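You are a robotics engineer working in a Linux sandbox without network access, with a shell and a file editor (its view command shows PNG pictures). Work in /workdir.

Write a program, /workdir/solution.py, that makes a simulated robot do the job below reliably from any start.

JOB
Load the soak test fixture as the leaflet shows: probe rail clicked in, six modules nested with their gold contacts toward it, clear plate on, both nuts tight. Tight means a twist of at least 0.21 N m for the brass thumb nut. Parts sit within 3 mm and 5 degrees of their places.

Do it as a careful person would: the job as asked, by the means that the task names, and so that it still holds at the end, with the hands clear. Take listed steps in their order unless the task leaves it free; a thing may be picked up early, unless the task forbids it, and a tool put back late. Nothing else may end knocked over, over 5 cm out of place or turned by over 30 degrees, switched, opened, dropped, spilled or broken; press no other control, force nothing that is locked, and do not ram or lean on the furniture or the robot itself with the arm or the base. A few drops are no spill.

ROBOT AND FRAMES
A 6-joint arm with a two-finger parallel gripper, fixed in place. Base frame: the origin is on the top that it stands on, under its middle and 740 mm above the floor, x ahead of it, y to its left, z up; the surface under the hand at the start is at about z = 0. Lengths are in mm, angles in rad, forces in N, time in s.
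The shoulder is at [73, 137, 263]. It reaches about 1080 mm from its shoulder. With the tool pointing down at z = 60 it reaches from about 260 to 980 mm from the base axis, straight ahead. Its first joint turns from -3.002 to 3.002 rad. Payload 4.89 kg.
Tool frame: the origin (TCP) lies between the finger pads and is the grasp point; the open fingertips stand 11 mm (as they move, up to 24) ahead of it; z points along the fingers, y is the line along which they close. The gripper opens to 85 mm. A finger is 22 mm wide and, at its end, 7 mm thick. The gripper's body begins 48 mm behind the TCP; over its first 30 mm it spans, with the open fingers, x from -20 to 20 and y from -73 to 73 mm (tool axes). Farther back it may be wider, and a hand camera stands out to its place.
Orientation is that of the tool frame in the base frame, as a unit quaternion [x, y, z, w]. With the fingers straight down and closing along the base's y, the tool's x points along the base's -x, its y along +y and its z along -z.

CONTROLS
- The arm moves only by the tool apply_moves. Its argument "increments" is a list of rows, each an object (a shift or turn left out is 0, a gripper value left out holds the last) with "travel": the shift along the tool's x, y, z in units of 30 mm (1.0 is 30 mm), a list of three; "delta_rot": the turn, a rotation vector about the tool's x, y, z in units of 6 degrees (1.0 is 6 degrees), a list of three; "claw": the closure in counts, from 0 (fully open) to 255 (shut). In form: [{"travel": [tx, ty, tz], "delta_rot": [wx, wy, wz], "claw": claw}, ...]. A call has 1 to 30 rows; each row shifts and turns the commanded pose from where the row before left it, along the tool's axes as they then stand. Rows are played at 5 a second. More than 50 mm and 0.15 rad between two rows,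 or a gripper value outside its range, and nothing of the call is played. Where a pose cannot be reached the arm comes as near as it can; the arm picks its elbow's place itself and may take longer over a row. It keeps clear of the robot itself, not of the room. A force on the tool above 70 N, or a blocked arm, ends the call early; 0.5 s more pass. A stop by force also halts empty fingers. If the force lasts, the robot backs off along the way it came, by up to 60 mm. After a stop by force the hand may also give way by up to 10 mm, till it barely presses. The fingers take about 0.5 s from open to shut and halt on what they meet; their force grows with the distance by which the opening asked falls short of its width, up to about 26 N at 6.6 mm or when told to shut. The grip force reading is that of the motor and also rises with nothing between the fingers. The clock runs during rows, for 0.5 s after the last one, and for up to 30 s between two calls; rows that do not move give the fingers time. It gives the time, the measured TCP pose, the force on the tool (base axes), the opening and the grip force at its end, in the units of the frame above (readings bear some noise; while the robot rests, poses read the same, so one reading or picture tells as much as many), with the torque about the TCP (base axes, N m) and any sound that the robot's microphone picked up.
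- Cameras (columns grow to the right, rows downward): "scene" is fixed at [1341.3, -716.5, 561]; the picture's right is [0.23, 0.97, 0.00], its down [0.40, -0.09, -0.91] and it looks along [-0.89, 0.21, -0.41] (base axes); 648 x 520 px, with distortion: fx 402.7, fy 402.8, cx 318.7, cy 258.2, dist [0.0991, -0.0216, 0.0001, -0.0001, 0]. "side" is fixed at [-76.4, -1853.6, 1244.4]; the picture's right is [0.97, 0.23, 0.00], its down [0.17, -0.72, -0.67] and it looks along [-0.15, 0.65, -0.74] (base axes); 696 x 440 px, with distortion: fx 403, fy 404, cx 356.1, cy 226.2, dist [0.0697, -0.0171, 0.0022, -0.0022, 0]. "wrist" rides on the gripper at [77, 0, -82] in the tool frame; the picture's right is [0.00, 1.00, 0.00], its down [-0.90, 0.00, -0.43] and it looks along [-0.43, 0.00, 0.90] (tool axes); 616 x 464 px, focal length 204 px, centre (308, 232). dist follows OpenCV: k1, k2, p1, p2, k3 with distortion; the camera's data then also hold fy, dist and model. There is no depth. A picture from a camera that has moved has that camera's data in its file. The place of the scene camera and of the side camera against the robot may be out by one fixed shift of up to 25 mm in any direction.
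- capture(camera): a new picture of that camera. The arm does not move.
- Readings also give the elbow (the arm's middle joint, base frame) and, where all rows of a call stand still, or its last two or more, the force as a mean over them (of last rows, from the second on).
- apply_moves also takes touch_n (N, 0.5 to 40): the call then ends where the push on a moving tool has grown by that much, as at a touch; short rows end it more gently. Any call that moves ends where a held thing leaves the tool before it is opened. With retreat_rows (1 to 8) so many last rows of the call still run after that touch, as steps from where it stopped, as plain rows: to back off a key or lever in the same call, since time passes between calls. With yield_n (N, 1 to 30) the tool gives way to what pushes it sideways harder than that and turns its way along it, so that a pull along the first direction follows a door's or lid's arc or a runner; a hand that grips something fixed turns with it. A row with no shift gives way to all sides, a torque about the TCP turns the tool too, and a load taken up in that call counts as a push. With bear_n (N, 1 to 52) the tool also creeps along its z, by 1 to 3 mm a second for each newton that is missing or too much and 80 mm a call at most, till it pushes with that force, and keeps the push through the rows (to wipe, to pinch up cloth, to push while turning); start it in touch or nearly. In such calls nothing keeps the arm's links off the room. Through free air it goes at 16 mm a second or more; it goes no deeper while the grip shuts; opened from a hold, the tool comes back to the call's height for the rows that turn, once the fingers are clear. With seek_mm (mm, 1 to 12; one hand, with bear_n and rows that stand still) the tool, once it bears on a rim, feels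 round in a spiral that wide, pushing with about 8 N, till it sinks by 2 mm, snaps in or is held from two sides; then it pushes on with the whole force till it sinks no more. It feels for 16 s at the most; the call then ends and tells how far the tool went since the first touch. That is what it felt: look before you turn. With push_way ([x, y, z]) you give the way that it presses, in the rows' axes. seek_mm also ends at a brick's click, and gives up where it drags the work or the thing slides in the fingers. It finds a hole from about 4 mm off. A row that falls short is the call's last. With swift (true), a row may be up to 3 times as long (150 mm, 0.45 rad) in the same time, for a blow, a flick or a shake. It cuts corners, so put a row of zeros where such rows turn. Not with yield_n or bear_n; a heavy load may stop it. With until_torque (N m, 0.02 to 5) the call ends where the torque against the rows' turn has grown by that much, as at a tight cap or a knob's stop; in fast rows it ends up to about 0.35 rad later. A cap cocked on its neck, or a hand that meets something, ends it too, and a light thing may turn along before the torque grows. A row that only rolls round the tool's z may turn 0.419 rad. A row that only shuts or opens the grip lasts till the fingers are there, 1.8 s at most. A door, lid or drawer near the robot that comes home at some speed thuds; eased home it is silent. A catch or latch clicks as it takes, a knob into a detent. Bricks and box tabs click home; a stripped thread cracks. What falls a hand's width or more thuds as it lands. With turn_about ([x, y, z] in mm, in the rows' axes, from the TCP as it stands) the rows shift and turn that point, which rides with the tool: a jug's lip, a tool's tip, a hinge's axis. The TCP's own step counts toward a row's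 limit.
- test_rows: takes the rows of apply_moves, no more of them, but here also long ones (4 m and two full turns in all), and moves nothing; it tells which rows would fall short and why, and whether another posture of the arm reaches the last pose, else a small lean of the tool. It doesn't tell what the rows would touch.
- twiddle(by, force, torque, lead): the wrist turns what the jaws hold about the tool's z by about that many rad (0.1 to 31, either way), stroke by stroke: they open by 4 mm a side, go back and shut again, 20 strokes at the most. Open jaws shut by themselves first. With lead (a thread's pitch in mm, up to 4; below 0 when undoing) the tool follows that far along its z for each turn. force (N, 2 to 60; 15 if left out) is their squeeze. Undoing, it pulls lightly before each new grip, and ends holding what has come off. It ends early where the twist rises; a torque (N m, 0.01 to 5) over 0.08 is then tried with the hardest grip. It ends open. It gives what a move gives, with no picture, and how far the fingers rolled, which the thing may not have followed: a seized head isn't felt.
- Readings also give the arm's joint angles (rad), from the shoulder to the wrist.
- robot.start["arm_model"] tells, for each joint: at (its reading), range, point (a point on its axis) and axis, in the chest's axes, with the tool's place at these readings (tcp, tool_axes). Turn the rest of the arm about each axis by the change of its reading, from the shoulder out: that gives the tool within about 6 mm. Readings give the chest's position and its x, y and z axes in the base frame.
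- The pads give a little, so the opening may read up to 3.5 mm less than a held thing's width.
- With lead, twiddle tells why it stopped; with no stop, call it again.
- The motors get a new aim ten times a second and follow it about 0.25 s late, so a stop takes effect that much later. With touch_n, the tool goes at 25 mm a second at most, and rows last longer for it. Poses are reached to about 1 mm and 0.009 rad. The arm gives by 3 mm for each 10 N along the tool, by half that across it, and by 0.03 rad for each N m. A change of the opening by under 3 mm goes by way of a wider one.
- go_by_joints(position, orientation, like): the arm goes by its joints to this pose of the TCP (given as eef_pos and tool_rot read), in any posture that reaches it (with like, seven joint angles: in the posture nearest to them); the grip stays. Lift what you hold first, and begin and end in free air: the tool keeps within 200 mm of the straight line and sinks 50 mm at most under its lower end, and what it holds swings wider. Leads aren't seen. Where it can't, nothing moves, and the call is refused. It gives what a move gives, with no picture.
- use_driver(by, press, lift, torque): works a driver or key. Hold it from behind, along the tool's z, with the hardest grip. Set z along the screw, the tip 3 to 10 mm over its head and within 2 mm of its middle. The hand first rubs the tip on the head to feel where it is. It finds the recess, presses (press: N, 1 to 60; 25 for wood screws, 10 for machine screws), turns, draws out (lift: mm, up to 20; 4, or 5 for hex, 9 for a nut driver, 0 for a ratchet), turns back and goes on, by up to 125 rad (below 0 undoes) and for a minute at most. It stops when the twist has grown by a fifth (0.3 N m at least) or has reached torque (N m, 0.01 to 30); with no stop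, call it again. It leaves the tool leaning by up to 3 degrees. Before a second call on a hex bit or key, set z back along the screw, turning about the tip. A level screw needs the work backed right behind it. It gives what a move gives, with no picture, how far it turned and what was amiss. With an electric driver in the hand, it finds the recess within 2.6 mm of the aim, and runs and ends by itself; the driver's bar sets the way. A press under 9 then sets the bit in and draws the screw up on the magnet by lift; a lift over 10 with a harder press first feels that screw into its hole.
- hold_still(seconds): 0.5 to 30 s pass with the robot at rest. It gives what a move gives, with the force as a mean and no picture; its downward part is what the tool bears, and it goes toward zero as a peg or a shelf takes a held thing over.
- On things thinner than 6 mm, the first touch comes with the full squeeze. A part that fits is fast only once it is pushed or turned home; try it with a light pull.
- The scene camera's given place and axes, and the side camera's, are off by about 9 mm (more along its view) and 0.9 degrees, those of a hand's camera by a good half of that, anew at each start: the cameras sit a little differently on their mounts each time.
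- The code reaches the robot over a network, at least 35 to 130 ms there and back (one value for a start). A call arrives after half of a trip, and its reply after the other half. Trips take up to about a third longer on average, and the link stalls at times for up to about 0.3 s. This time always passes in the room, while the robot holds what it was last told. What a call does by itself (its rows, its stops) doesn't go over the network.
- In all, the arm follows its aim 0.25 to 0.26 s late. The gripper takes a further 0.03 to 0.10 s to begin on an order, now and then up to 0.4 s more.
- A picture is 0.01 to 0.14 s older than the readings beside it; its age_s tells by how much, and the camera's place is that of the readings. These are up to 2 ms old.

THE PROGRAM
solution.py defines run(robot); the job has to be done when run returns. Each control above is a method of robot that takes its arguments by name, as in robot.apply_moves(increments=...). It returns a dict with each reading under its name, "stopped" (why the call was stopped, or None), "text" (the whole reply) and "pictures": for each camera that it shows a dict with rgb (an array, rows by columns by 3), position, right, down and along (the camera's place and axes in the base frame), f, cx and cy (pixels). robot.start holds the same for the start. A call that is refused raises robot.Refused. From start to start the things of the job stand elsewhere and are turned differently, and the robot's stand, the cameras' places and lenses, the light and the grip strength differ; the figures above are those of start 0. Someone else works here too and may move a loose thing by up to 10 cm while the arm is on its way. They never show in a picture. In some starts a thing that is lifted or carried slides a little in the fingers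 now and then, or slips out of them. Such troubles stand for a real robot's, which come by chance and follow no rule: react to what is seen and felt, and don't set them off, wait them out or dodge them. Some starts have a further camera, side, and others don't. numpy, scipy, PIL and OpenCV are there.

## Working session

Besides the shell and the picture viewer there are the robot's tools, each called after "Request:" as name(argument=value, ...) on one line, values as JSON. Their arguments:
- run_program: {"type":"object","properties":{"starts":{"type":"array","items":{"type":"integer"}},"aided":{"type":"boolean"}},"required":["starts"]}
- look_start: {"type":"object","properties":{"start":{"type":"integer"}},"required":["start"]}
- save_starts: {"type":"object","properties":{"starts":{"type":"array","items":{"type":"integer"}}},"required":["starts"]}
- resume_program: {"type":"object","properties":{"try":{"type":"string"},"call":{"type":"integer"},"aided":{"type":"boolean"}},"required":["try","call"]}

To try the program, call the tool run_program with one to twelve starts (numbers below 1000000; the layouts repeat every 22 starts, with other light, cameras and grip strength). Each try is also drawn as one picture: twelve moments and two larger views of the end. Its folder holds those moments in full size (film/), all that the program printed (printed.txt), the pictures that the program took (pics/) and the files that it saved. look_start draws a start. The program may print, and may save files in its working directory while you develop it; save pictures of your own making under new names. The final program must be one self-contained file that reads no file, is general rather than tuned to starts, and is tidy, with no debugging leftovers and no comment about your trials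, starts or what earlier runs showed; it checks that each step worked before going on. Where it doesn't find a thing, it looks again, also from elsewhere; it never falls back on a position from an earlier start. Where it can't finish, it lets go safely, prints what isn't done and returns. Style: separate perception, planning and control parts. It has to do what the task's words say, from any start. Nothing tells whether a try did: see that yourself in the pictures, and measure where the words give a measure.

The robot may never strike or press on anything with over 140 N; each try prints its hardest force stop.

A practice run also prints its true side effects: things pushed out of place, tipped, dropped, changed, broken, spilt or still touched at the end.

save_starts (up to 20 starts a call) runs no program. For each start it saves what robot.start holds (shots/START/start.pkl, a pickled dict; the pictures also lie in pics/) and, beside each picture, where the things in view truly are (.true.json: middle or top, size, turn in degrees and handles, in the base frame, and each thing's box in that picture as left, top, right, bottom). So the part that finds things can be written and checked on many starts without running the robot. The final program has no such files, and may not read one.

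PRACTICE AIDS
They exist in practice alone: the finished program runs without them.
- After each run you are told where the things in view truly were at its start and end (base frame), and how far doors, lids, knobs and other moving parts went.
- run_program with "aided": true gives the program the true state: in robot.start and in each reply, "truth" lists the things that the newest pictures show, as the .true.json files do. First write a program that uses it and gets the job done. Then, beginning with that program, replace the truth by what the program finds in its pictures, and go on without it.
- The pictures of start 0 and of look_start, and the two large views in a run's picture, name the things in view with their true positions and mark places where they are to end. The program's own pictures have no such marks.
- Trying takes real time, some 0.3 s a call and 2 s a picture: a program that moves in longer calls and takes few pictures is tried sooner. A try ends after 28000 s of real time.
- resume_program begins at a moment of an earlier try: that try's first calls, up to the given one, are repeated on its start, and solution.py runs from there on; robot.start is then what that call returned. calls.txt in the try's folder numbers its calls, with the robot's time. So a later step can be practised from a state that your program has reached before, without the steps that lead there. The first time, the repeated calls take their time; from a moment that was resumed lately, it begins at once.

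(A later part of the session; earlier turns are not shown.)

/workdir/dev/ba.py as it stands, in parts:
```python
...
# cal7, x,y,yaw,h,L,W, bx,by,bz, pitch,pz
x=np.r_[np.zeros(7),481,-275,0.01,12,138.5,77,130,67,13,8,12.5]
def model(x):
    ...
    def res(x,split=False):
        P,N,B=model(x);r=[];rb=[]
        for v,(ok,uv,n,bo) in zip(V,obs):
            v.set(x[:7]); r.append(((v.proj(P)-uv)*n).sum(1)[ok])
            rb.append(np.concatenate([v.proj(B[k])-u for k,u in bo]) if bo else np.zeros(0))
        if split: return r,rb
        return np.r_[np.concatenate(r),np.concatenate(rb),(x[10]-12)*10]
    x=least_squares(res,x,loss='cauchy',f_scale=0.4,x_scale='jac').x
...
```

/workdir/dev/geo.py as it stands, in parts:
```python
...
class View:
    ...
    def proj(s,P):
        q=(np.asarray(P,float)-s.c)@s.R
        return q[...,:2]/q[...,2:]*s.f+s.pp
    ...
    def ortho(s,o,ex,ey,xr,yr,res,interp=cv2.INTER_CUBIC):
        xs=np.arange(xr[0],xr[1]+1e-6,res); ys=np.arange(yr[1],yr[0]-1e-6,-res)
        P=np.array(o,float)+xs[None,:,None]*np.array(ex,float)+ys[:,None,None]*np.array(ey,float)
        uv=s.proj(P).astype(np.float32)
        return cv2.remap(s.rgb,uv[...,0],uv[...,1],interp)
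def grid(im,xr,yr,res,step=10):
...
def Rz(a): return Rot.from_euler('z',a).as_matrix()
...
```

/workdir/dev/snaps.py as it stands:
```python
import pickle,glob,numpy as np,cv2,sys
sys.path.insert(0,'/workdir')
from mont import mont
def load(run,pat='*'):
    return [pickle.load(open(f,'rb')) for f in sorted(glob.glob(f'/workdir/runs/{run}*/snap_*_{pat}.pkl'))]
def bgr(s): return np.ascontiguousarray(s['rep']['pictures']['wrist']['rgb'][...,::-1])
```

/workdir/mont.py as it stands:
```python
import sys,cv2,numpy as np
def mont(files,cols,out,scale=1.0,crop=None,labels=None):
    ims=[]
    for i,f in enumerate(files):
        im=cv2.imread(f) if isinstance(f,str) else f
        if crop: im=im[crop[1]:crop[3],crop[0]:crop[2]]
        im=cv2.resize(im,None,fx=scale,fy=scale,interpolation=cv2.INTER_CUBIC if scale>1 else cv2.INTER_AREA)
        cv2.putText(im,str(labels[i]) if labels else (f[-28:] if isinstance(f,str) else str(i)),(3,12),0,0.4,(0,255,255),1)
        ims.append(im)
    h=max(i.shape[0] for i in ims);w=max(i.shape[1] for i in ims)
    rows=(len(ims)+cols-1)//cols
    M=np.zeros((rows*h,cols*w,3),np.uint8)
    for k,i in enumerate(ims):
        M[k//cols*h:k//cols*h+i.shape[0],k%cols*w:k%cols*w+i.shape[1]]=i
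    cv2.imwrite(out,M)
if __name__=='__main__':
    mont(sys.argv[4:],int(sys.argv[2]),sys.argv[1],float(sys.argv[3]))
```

```bash
cd /workdir; cat > dev/m1.py <<'E'
import sys; sys.path.insert(0,'/workdir/dev')
from snaps import *
from geo import *
np.set_printoptions(suppress=True,linewidth=200,precision=2)
x=np.load('/workdir/tmp/cal1.npy');cal=x[:7]
def VV(S): return [View(s['rep']['pictures']['wrist'],cal) for s in S]
O=np.array([x[7],x[8],0]);RF=Rz(x[9])
def sweep(V,o,R,r,zs,res=0.25,maxd=1e9):
    out=[]
    for z in zs:
        ims=[]
        for v in V:
            u=v.proj(o+[0,0,z])
            if 15<u[0]<600 and 15<u[1]<262 and np.linalg.norm(v.c-o)<maxd: ims.append(v.ortho(o+[0,0,z],R[:,0],R[:,1],(-r[0],r[0]),(-r[1],r[1]),res).astype(float))
        out.append(grid(np.clip(np.mean(ims,0)*1.3,0,255).astype(np.uint8),(-r[0],r[0]),(-r[1],r[1]),res,5))
    return out
E
python3 - <<'E'
import sys; sys.path.insert(0,'/workdir/dev')
from m1 import *
V=VV(load('006','cal')+load('007','fixtop'))
ims=[];lab=[]
for c,zs in [((-34+0,0),[]),((87,0),[20,22,24,26,28,30]),((118,0),[42,44,46,48,50,52]),((118,0),[66,68,70,72,74,76])]:
    ims+=sweep(V,O+RF@[*c,0],RF,(15,15),zs,0.1);lab+=zs
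zs=[10,12,14,16,18,20]
ims+=sweep(V,np.array([456,-170,0.]),RF,(18,18),zs,0.12);lab+=zs
mont(ims,6,'tmp/a.png',labels=lab)
V=VV(load('007','fixtop'))
ims=[]
for k,c in [(3,(-62,45)),(4,(0,-45)),(1,(0,45)),(7,(0,-45)),(2,(62,45)),(8,(62,-45))]:
    v=V[k];print((v.c-O)@RF)
    ims.append(grid(np.clip(v.ortho(O+RF@[*c,20],RF[:,0],RF[:,1],(-30,30),(-35,35),0.1)*1.5,0,255).astype(np.uint8),(-30,30),(-35,35),0.1,5))
mont(ims,3,'tmp/b.png')
E
```

```text
[-87.85  -3.85 177.71]
[  1.64  -3.9  176.88]
[  0.16  35.08 177.78]
[  2.41 -44.92 178.  ]
[101.07  36.23 177.08]
[100.31 -44.87 178.28]
```

View /workdir/tmp/a.png

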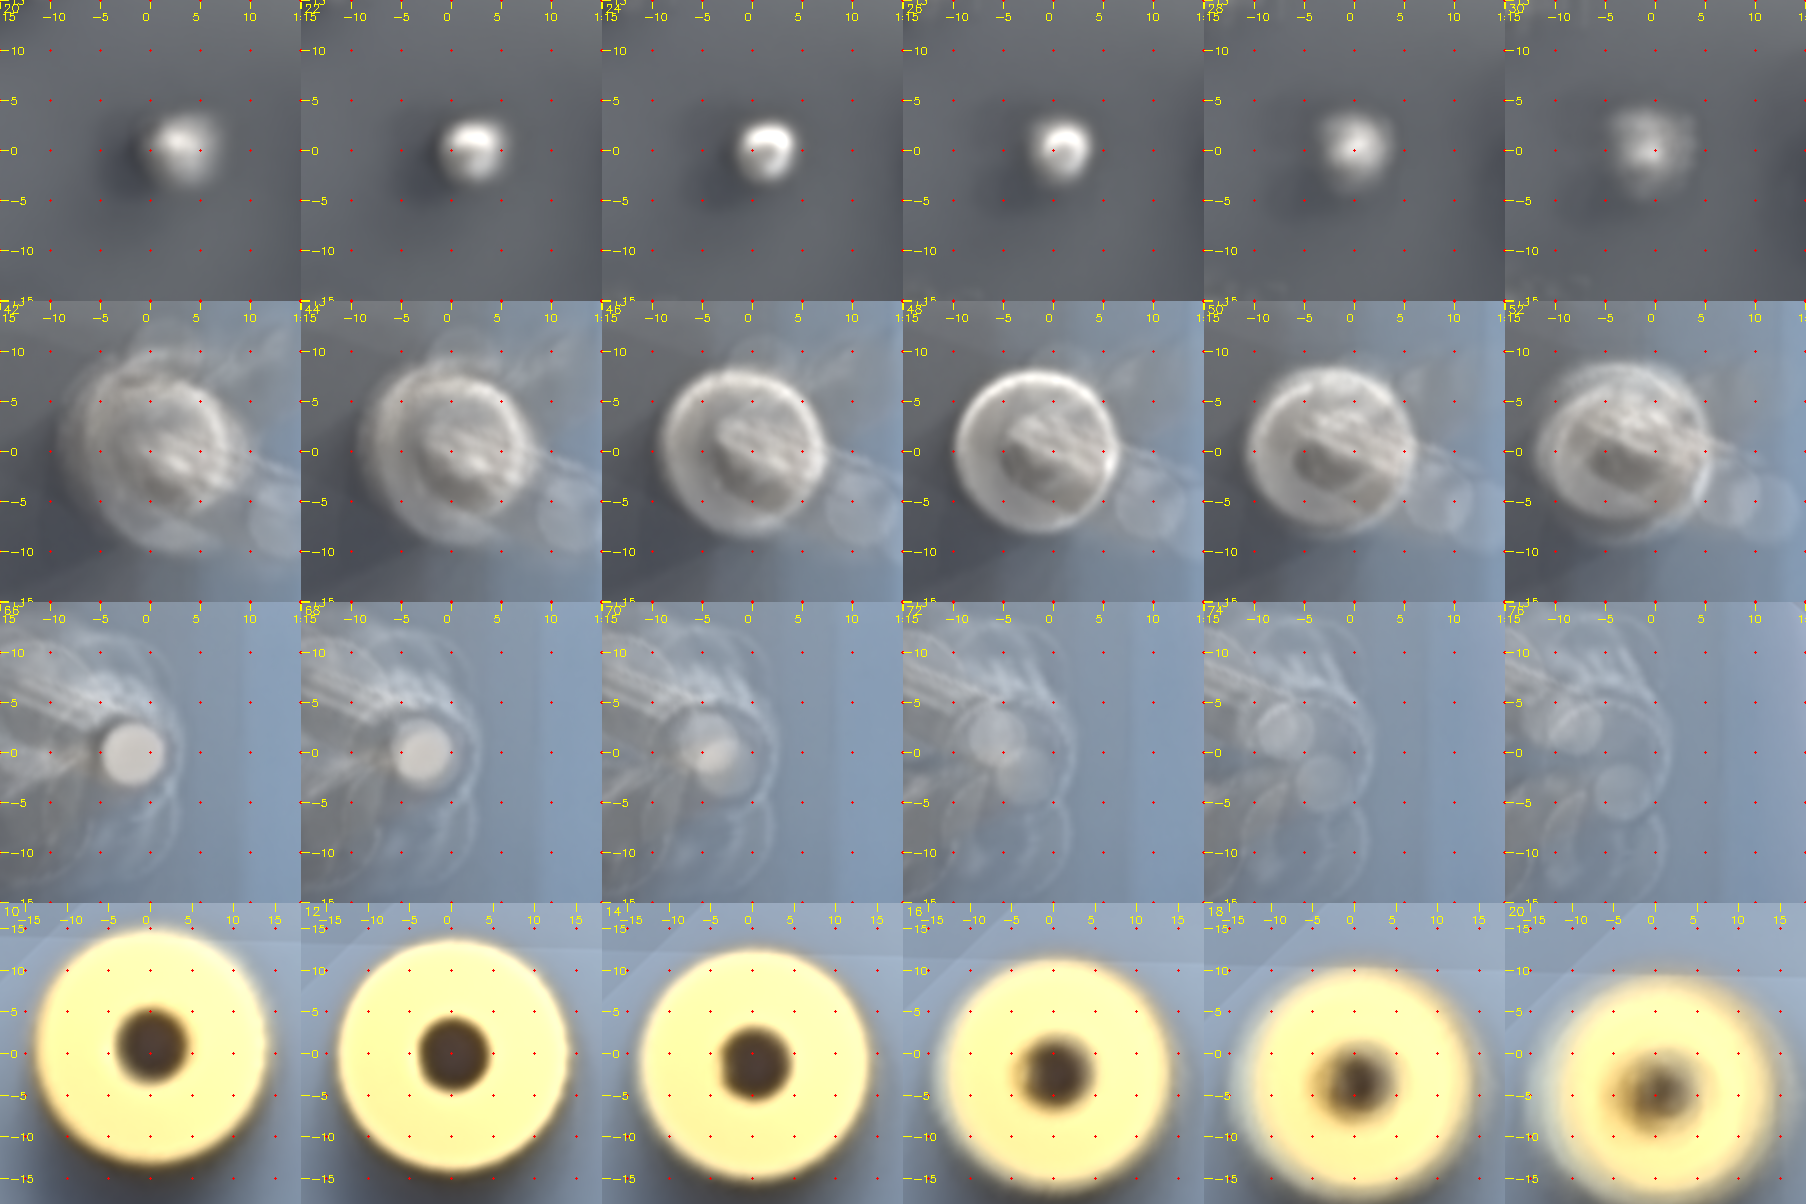

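View /workdir/tmp/b.png

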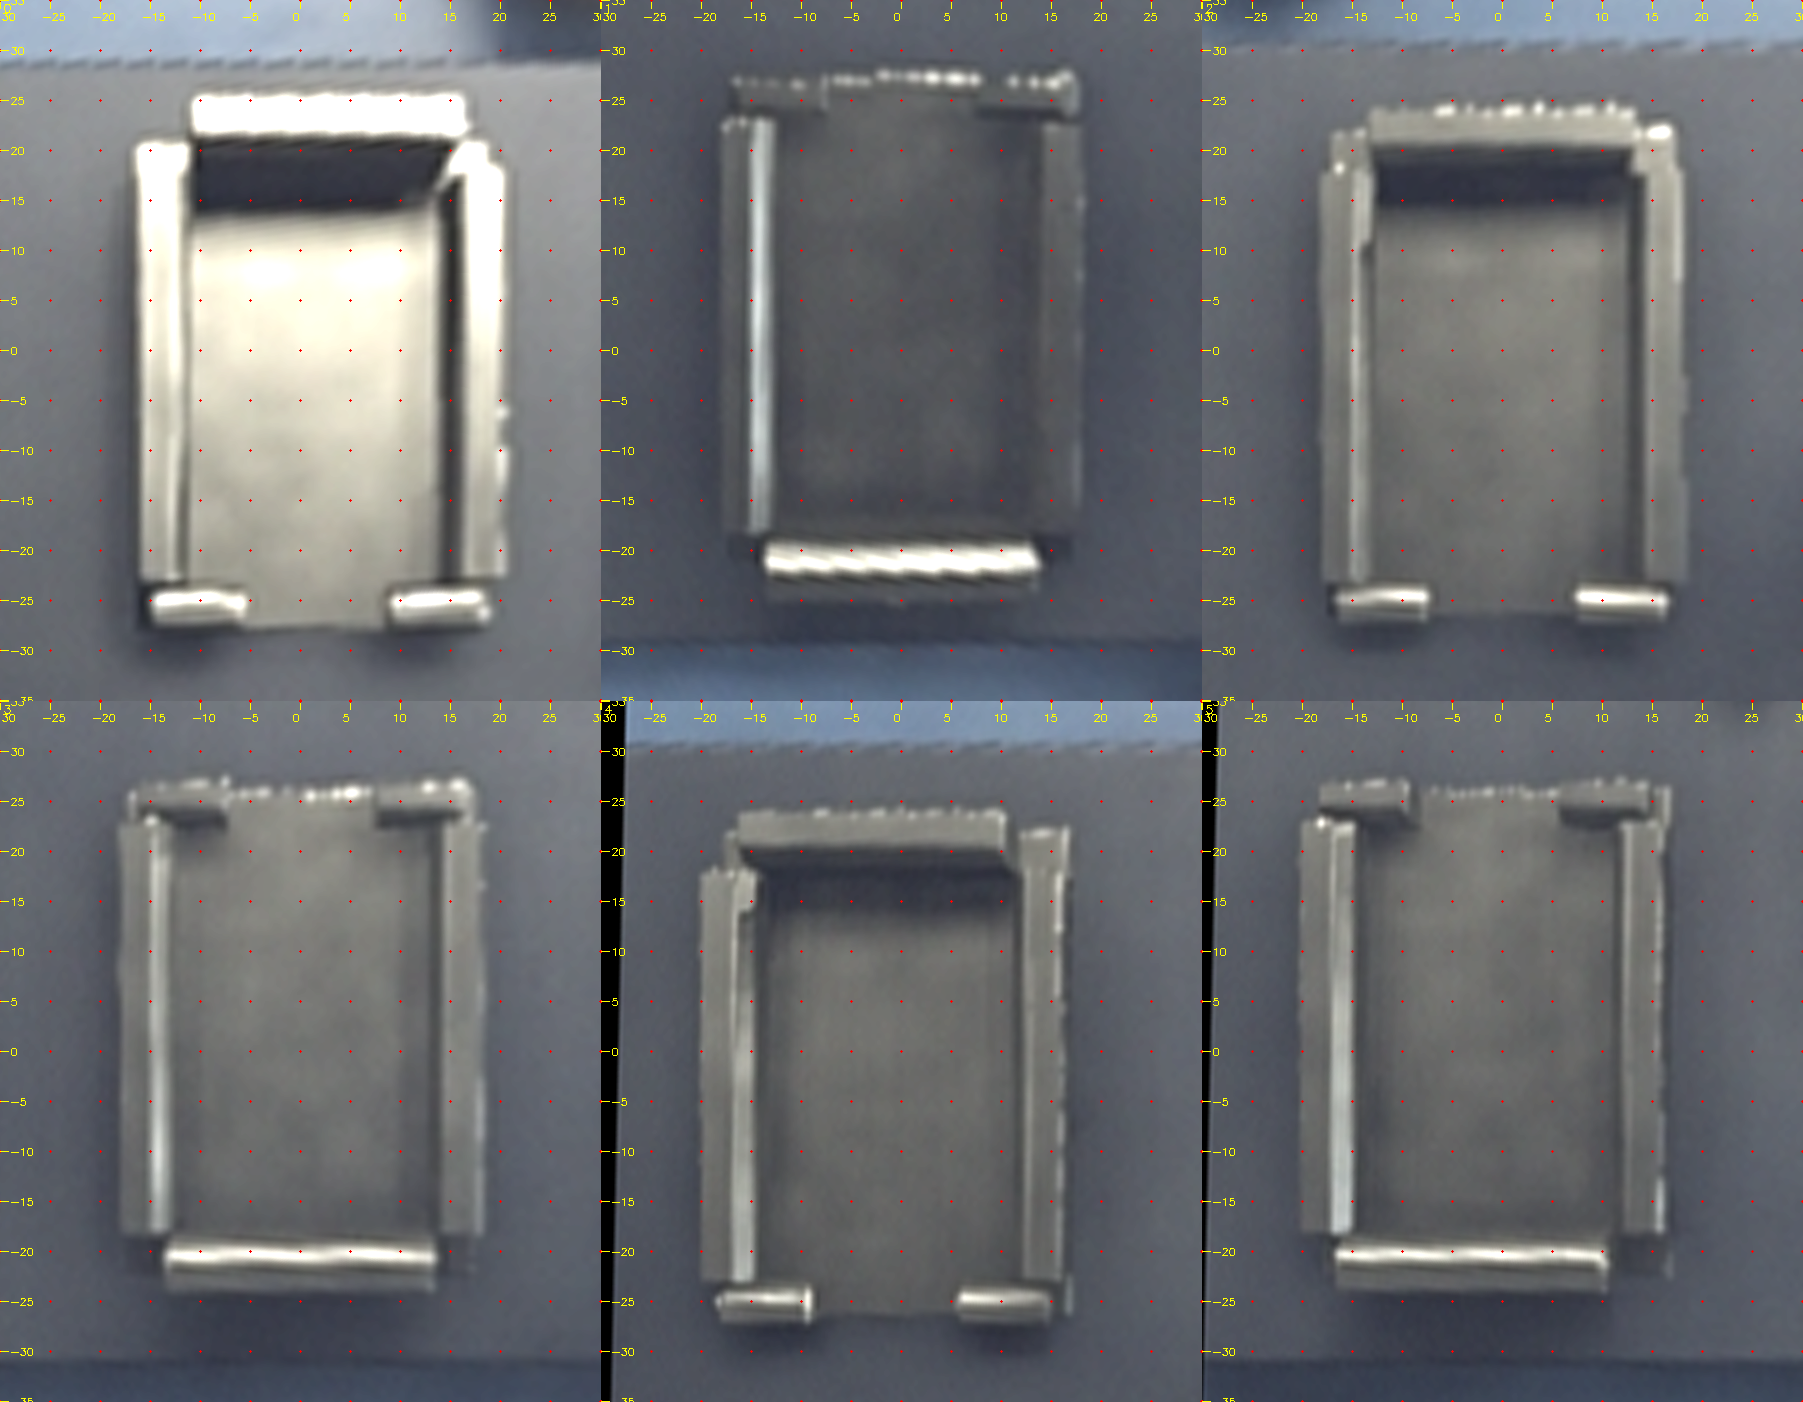

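```bash
cd /workdir; sed -i 's/(x\[10\]-12)\*10/(x[10]-14)*10/; s/0.01,12,138.5,77,130,67,13,8,12.5/0.01,14,138.5,77,130,67,17,8,14.5/' dev/ba.py; python3 dev/ba.py cam | head -4; python3 - <<'E'
import sys; sys.path.insert(0,'/workdir/dev')
from m1 import *
V=VV(load('006','modtop')+load('006','modside'))
o=np.array([791,-116,0.])-[-0.5,0.3,0];R=Rz(np.radians(-135))
zs=[16,20,22,23,24,25,26,27,28,29]
mont(sweep(V,o,R,(20,24),zs,0.1),5,'tmp/a.png',labels=zs)
ims=[]
def og(v,o,ex,ey,xr,yr,res=0.1): return grid(np.clip(v.ortho(o,ex,ey,xr,yr,res)*1.5,0,255).astype(np.uint8),xr,yr,res,5)
for k in [7,9,11,13]:
    print(k,(V[k].c-o)@R)
Z=[0,0,1]
ims=[og(V[7],o+R@[0,-20,0],R[:,0],Z,(-24,24),(-5,35)),og(V[11],o+R@[0,20,0],R[:,0],Z,(-24,24),(-5,35)),og(V[9],o+R@[13,0,0],R[:,1],Z,(-24,24),(-5,35)),og(V[13],o+R@[-13,0,0],R[:,1],Z,(-24,24),(-5,35))]
ims+=[og(V[7],o+R@[0,20,0],R[:,0],Z,(-24,24),(-5,35)),og(V[11],o+R@[0,-20,0],R[:,0],Z,(-24,24),(-5,35)),og(V[9],o+R@[-13,0,0],R[:,1],Z,(-24,24),(-5,35)),og(V[13],o+R@[13,0,0],R[:,1],Z,(-24,24),(-5,35))]
mont(ims,4,'tmp/b.png')
E
```

```text
[ 1.214 -0.462 -3.559] [ 0.047 -0.993  0.176] [  -0.004  480.398 -275.396    0.001   14.     139.894   77.965  130.433   67.871   15.607    8.      14.5  ] 0.18902500776885534 1.051423323062636
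[ 1.184 -0.466 -3.444] [ 0.058 -0.983  0.177] [  -0.005  480.49  -275.309    0.001   14.     139.957   77.966  128.379   66.226   17.815    8.014   14.376] 0.19780633609941428 0.25493257767539035
[ 1.182 -0.452 -3.407] [ 0.068 -0.983  0.18 ] [  -0.005  480.488 -275.297    0.001   14.     139.952   77.957  128.391   66.235   17.763    8.015   14.32 ] 0.19386655269061231 0.2574984342272444
[ 1.182 -0.451 -3.407] [ 0.068 -0.983  0.181] [  -0.005  480.488 -275.297    0.001   14.     139.952   77.957  128.391   66.236   17.763    8.015   14.32 ] 0.1941245609093995 0.25617209558907916
7 [  2.16  84.18 114.19]
9 [ 83.33  -1.76 114.28]
11 [ -1.97 -83.83 114.78]
13 [-83.83   0.96 114.78]
```

View /workdir/tmp/a.png

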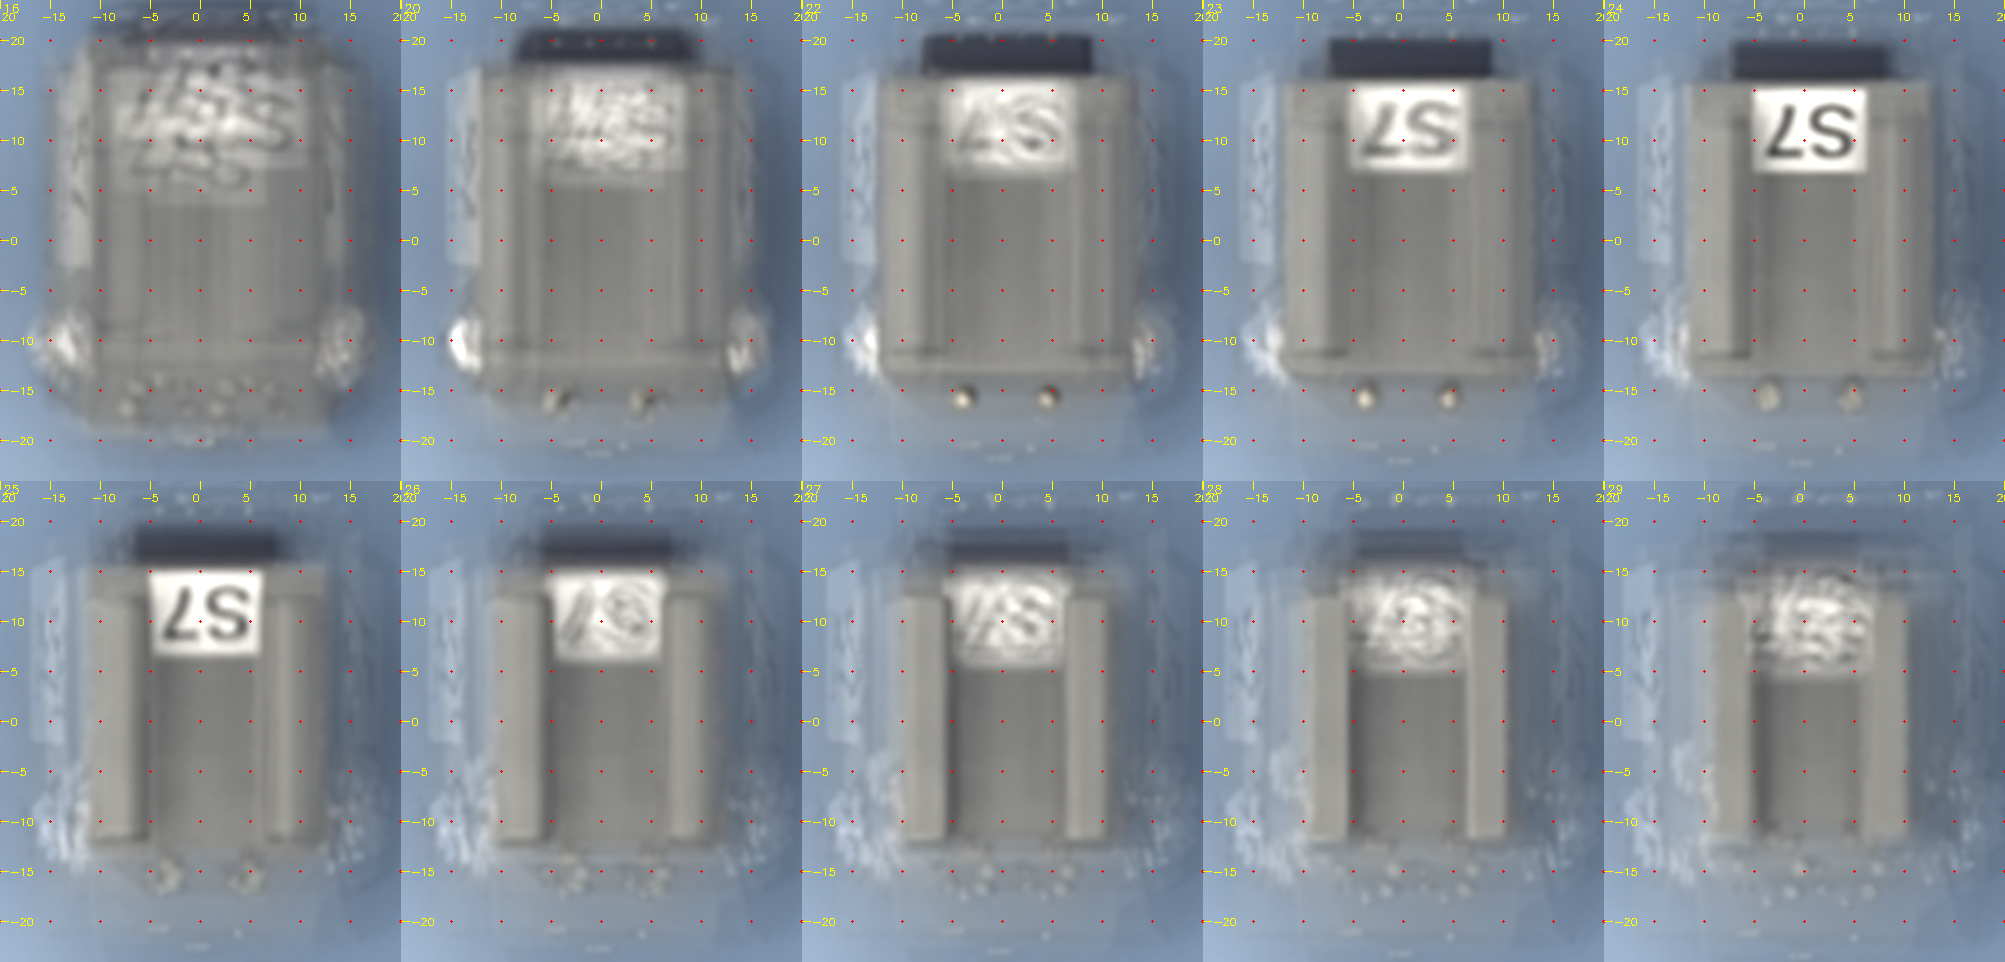

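View /workdir/tmp/b.png

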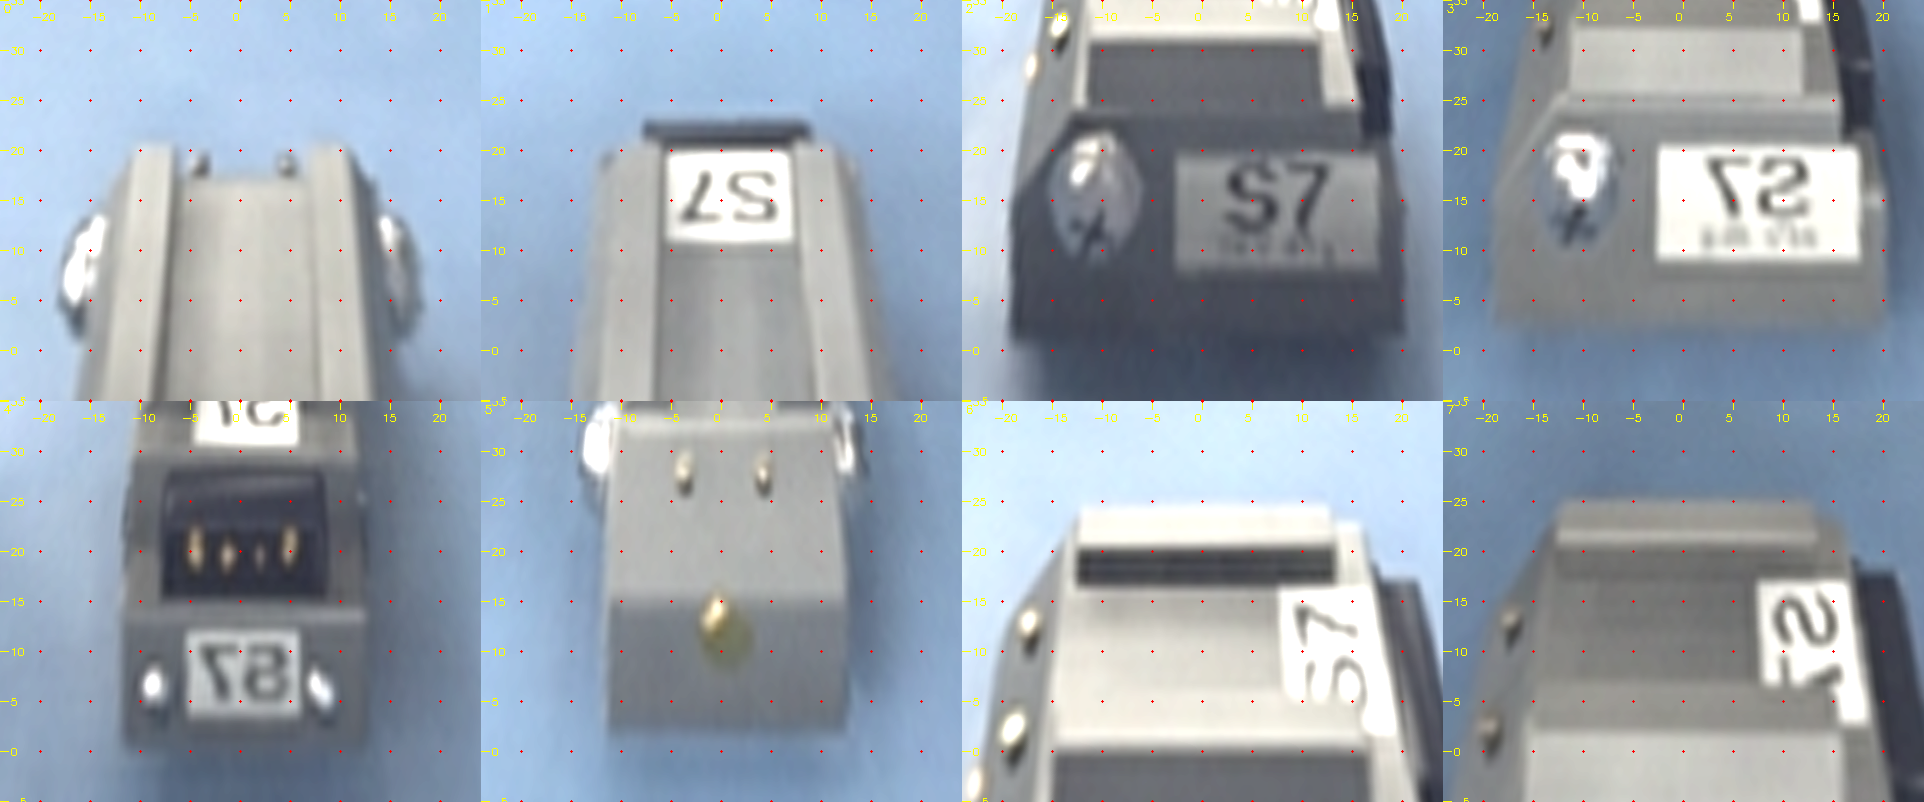

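```bash
cd /workdir; python3 - <<'E'
import sys; sys.path.insert(0,'/workdir/dev')
from m1 import *
def og(v,o,ex,ey,xr,yr,res=0.1,g=1.2,st=5): return grid(np.clip(v.ortho(o,ex,ey,xr,yr,res)*g,0,255).astype(np.uint8),xr,yr,res,st)
V=VV(load('007','rail'))
o=np.array([307.5,-394.3,0]);R=Rz(np.radians(-14))
ims=[og(v,o+[0,0,26],R[:,0],R[:,1],(-108,108),(-25,25),0.12,st=10) for v in V[:3]]
ims.append(og(V[2],o+R@[0,11,0],R[:,0],[0,0,1],(-108,108),(-10,35),0.12,st=10))
mont(ims,1,'tmp/a.png')
V=VV(load('007','plate'))
o=np.array([135.5,-271.3,0]);R=Rz(np.radians(-1))
ims=[og(V[k],o+[0,0,z],R[:,0],R[:,1],(-145,145),(-70,70),0.3,st=20) for k,z in[(0,12),(4,12),(2,12),(1,12),(0,38),(2,38)]]
mont(ims,2,'tmp/b.png')
for v in V: print((v.c-o)@R)
E
```

```text
[ 79.52 -18.28 244.48]
[ 56.24  36.28 245.08]
[ -0.56  59.37 244.99]
[-55.13  36.32 243.17]
[-78.24 -19.88 244.78]
```

View /workdir/tmp/a.png

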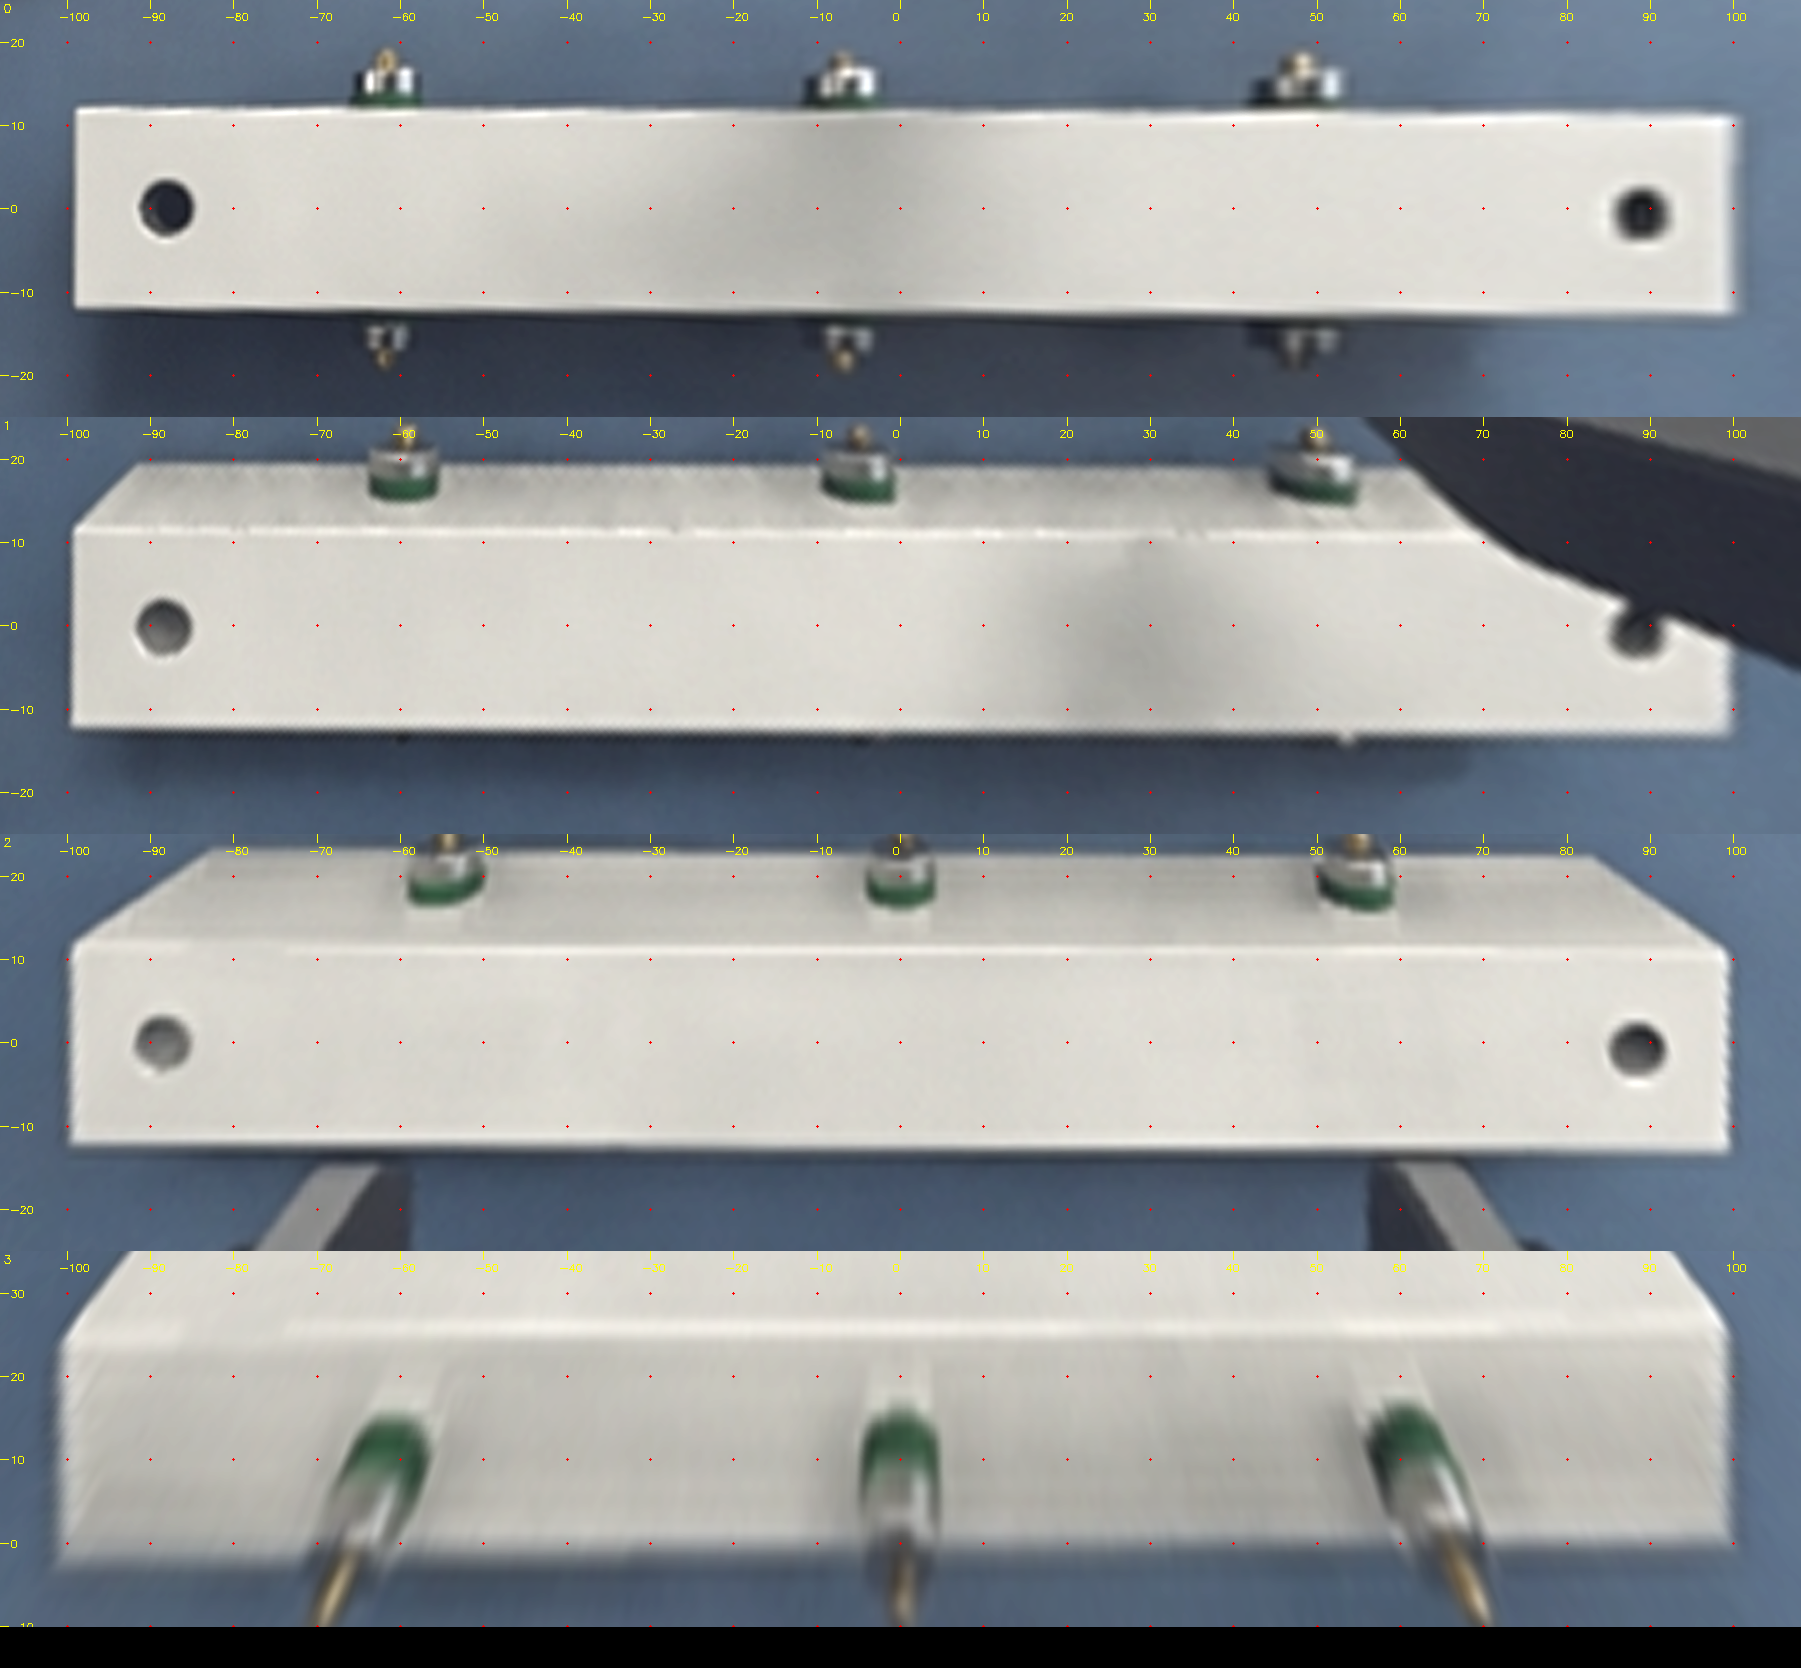

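View /workdir/tmp/b.png

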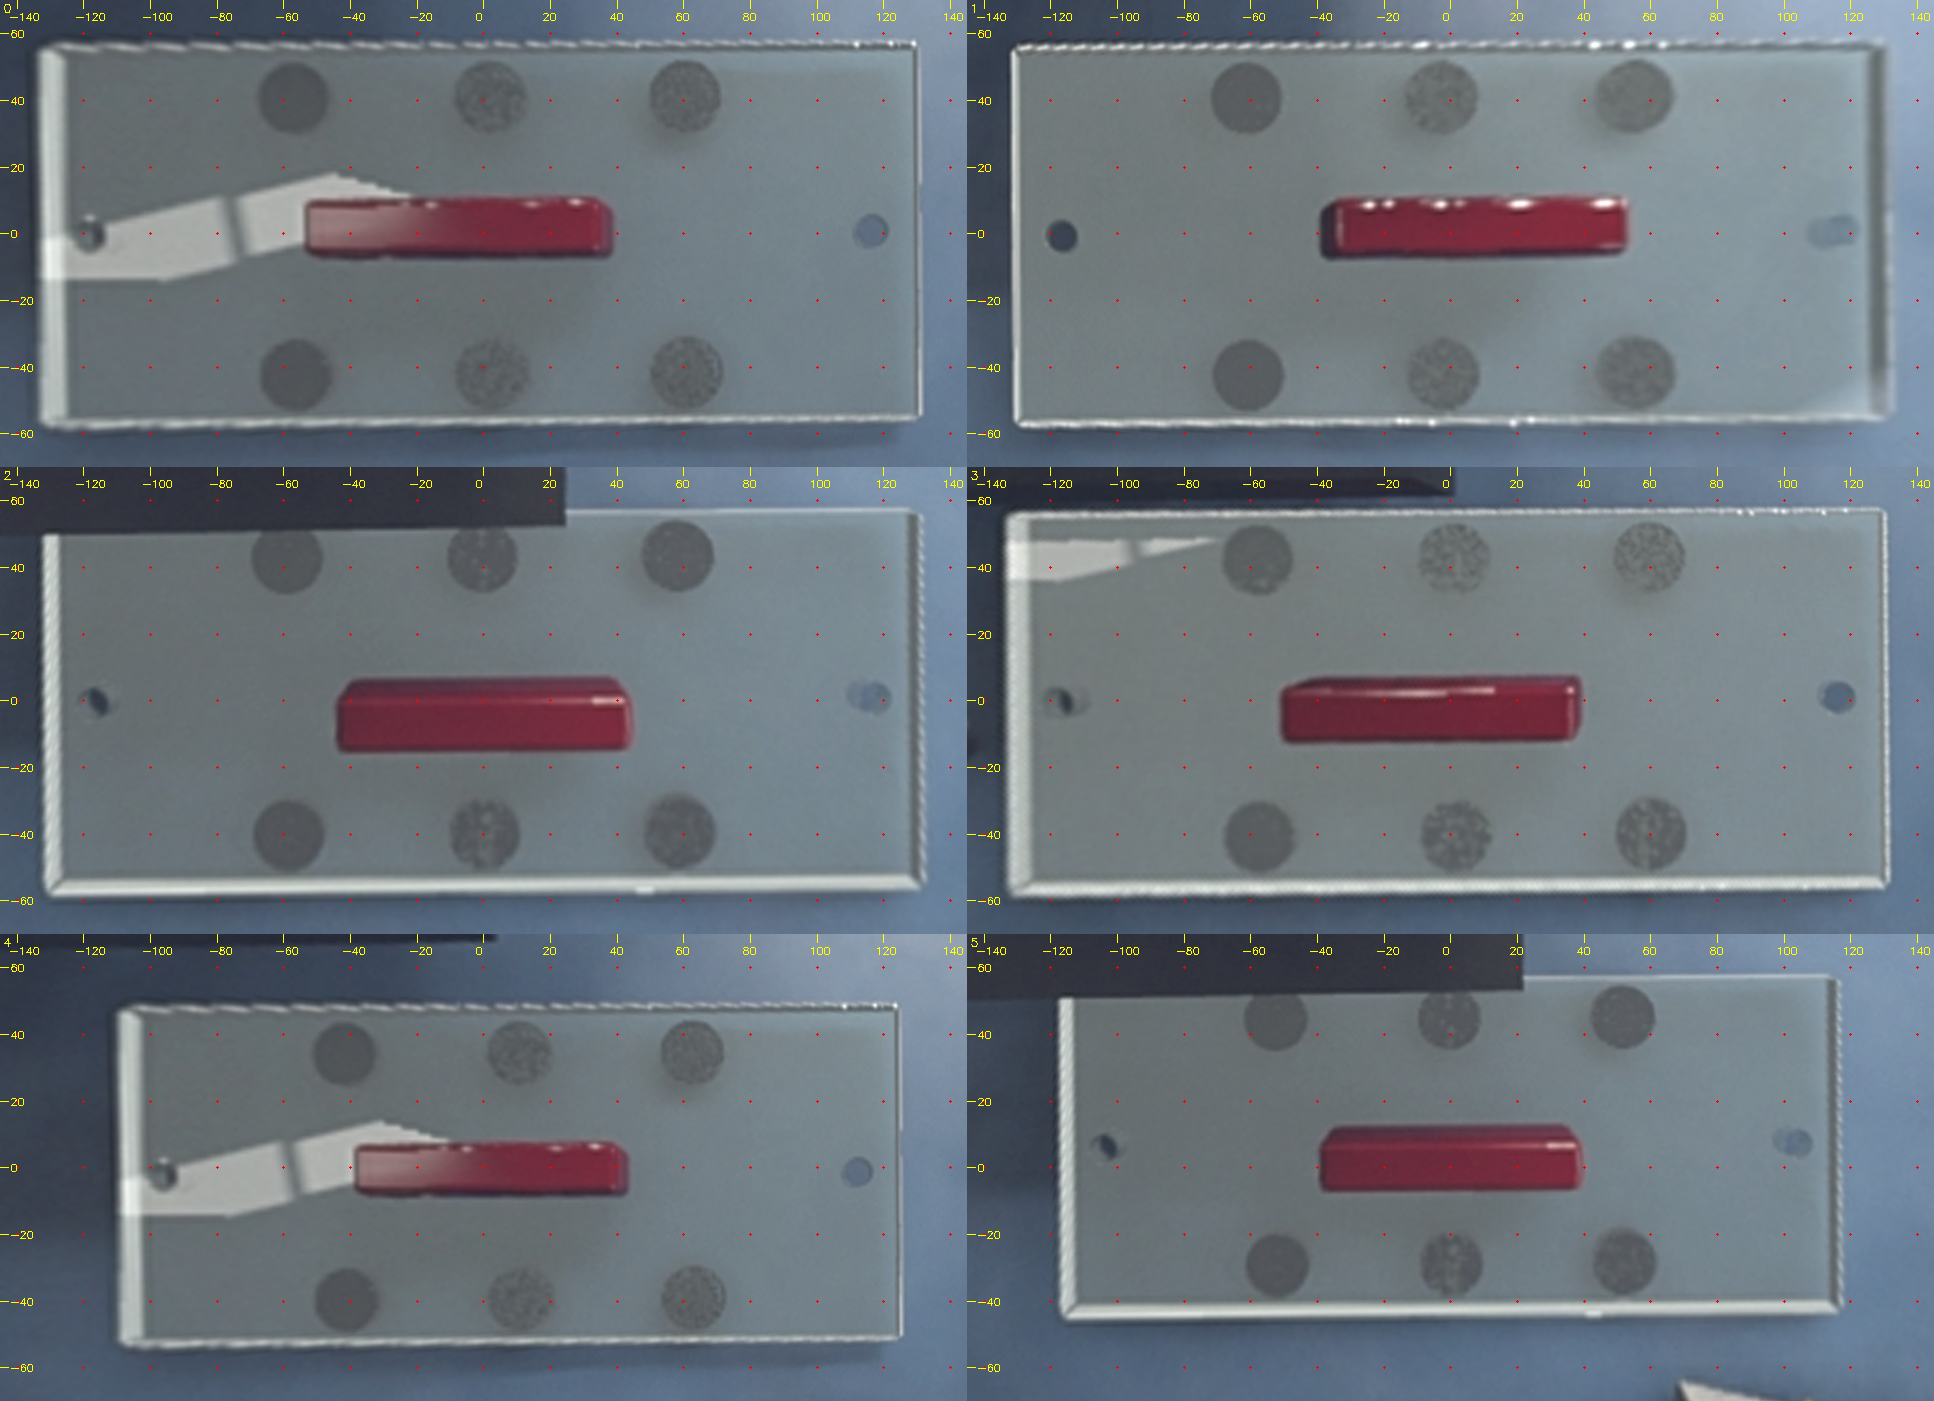

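```bash
cd /workdir; cat > dev/base2.py <<'E'
import numpy as np, pickle, json
from scipy.spatial.transform import Rotation as Rot
D=np.radians
def Rz(a): return Rot.from_euler('z',a).as_matrix()
def down(yaw): return Rz(yaw)@np.diag([-1.,1,-1])
class Arm:
    def __init__(s,robot):
        s.r=robot; s.take(robot.start); s.sync(); s.n=0
    def take(s,rep,tag=None):
        s.rep=rep
        s.p=np.array(rep['eef_pos'],float); s.R=Rot.from_quat(rep['tool_rot']).as_matrix()
        if tag:
            extra={k:v for k,v in rep.items() if k not in('text','pictures','truth','t','eef_pos','tool_rot','ft_force','ft_torque','opening','grip_force','joint angles','elbow','chest position','chest axes',"joints allow a turn about the tool's z of") and v is not None}
            print(tag,'t',rep['t'],'p',rep['eef_pos'],'d',(s.p-s.cp).round(1),np.degrees(Rot.from_matrix(s.R@s.cR.T).as_rotvec()).round(1),'F',rep['ft_force'],'T',rep['ft_torque'],'o',rep['opening'],rep['grip_force'],extra)
        return rep
    def sync(s): s.cp,s.cR=s.p.copy(),s.R.copy()
    def rows(s,p,R,step=45,astep=0.14):
        rv=Rot.from_matrix(s.cR.T@R).as_rotvec()
        n=int(max(1,np.ceil(np.linalg.norm(p-s.cp)/step),np.ceil(np.linalg.norm(rv)/astep)))
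        out=[];Rk=s.cR
        for k in range(n):
            out.append({'travel':(Rk.T@(p-s.cp)/n/30).tolist(),'delta_rot':(rv/n/D(6)).tolist()})
            Rk=Rk@Rot.from_rotvec(rv/n).as_matrix()
        return out
    def go(s,p,R=None,step=45,still=0,tag='go',**kw):
        p=np.array(p,float);R=s.cR if R is None else R
        rows=s.rows(p,R,step)+[{}]*still
        s.cp,s.cR=p,R
        for i in range(0,len(rows),30):
            rep=s.take(s.r.apply_moves(increments=rows[i:i+30],**kw),tag)
            if rep['stopped'] or 'out of reach' in rep['text']: s.sync();break
        if 'bear_n' in kw: s.sync()
        return rep
    def fine(s,p,R=None,tol=0.5):
        p=np.array(p,float);R=s.cR if R is None else R
        s.go(p,R,still=1,tag=None)
        for i in range(8):
            e=p-s.p
            if np.abs(e[:2]).max()<tol and abs(e[2])<1: break
            s.go(s.cp+0.7*e,R,still=1,tag=None)
        s.take(s.rep,f'fine{i} {(s.p-p).round(1)}')
    def by(s,d,**kw): return s.go(s.cp+d,**kw)
    def grip(s,w,n=1):
        c=int(np.clip(round((85-w)*255/85.5),0,255)) if w>0 else 255
        return s.take(s.r.apply_moves(increments=[{'claw':c}]*n),f'grip {w}')
    def snap(s,name=None):
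        rep=s.r.capture(camera='wrist'); s.n+=1
        pickle.dump({'rep':rep,'arm':{k:v for k,v in s.rep.items() if k!='pictures'}},open(f'snap_{s.n:03d}_{name}.pkl','wb'))
        if 'truth' in rep: s.truth=rep['truth']
        return rep
    def tell(s,name,near):
        T=[t for t in s.truth if name in t['name']]
        if T:
            t=min(T,key=lambda t:np.linalg.norm(np.array(t['centre'][:2])-near[:2])); print('   truth',t)
E
cat dev/base2.py > solution.py; cat >> solution.py <<'E'
def run(robot):
    a=Arm(robot)
    a.go([700,-20,200],down(0))
    for w in [85,60,44,36,28,24,16,0]:
        a.go([700,-20,35],down(0),still=1); a.grip(w)
        a.go([700,-20,0],step=1.5,touch_n=3,tag='touch'); a.by([0,0,0],still=2,tag='after')
        a.by([0,0,5],still=1,tag='up5')
    a.go([700,-20,150]); a.grip(55)
    F=np.array([480,-275,0.])
    r=np.array([307,-394,0.]);y=D(-14.3)
    a.go(r+[0,0,150],down(y)); a.fine(r+[0,0,60]); a.fine(r+[0,0,39]); a.snap('railpre')
    a.grip(0); a.snap('railheld'); a.by([0,0,10],step=5,still=2); a.go(r+[0,0,130],step=20,still=2); a.snap('railheld')
    a.go(F+[0,0,130],down(0),step=20); a.go(F+[0,0,75],step=20);a.fine(F+[0,0,70]); a.snap('railheld');a.tell('rail',F)
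    a.go(F+[0,0,48],step=1,touch_n=8,tag='ins'); a.by([0,0,0],still=2); a.snap('railin'); a.tell('rail',F)
    for i in range(6): a.by([0,0,-2],step=1,still=2,tag='push')
    a.snap('railin'); a.tell('rail',F)
    a.by([0,0,10],step=2,still=2)
    a.grip(50); a.go(F+[0,0,150]); a.snap('done'); a.tell('rail',F)
E
```

```text
(no output)
```

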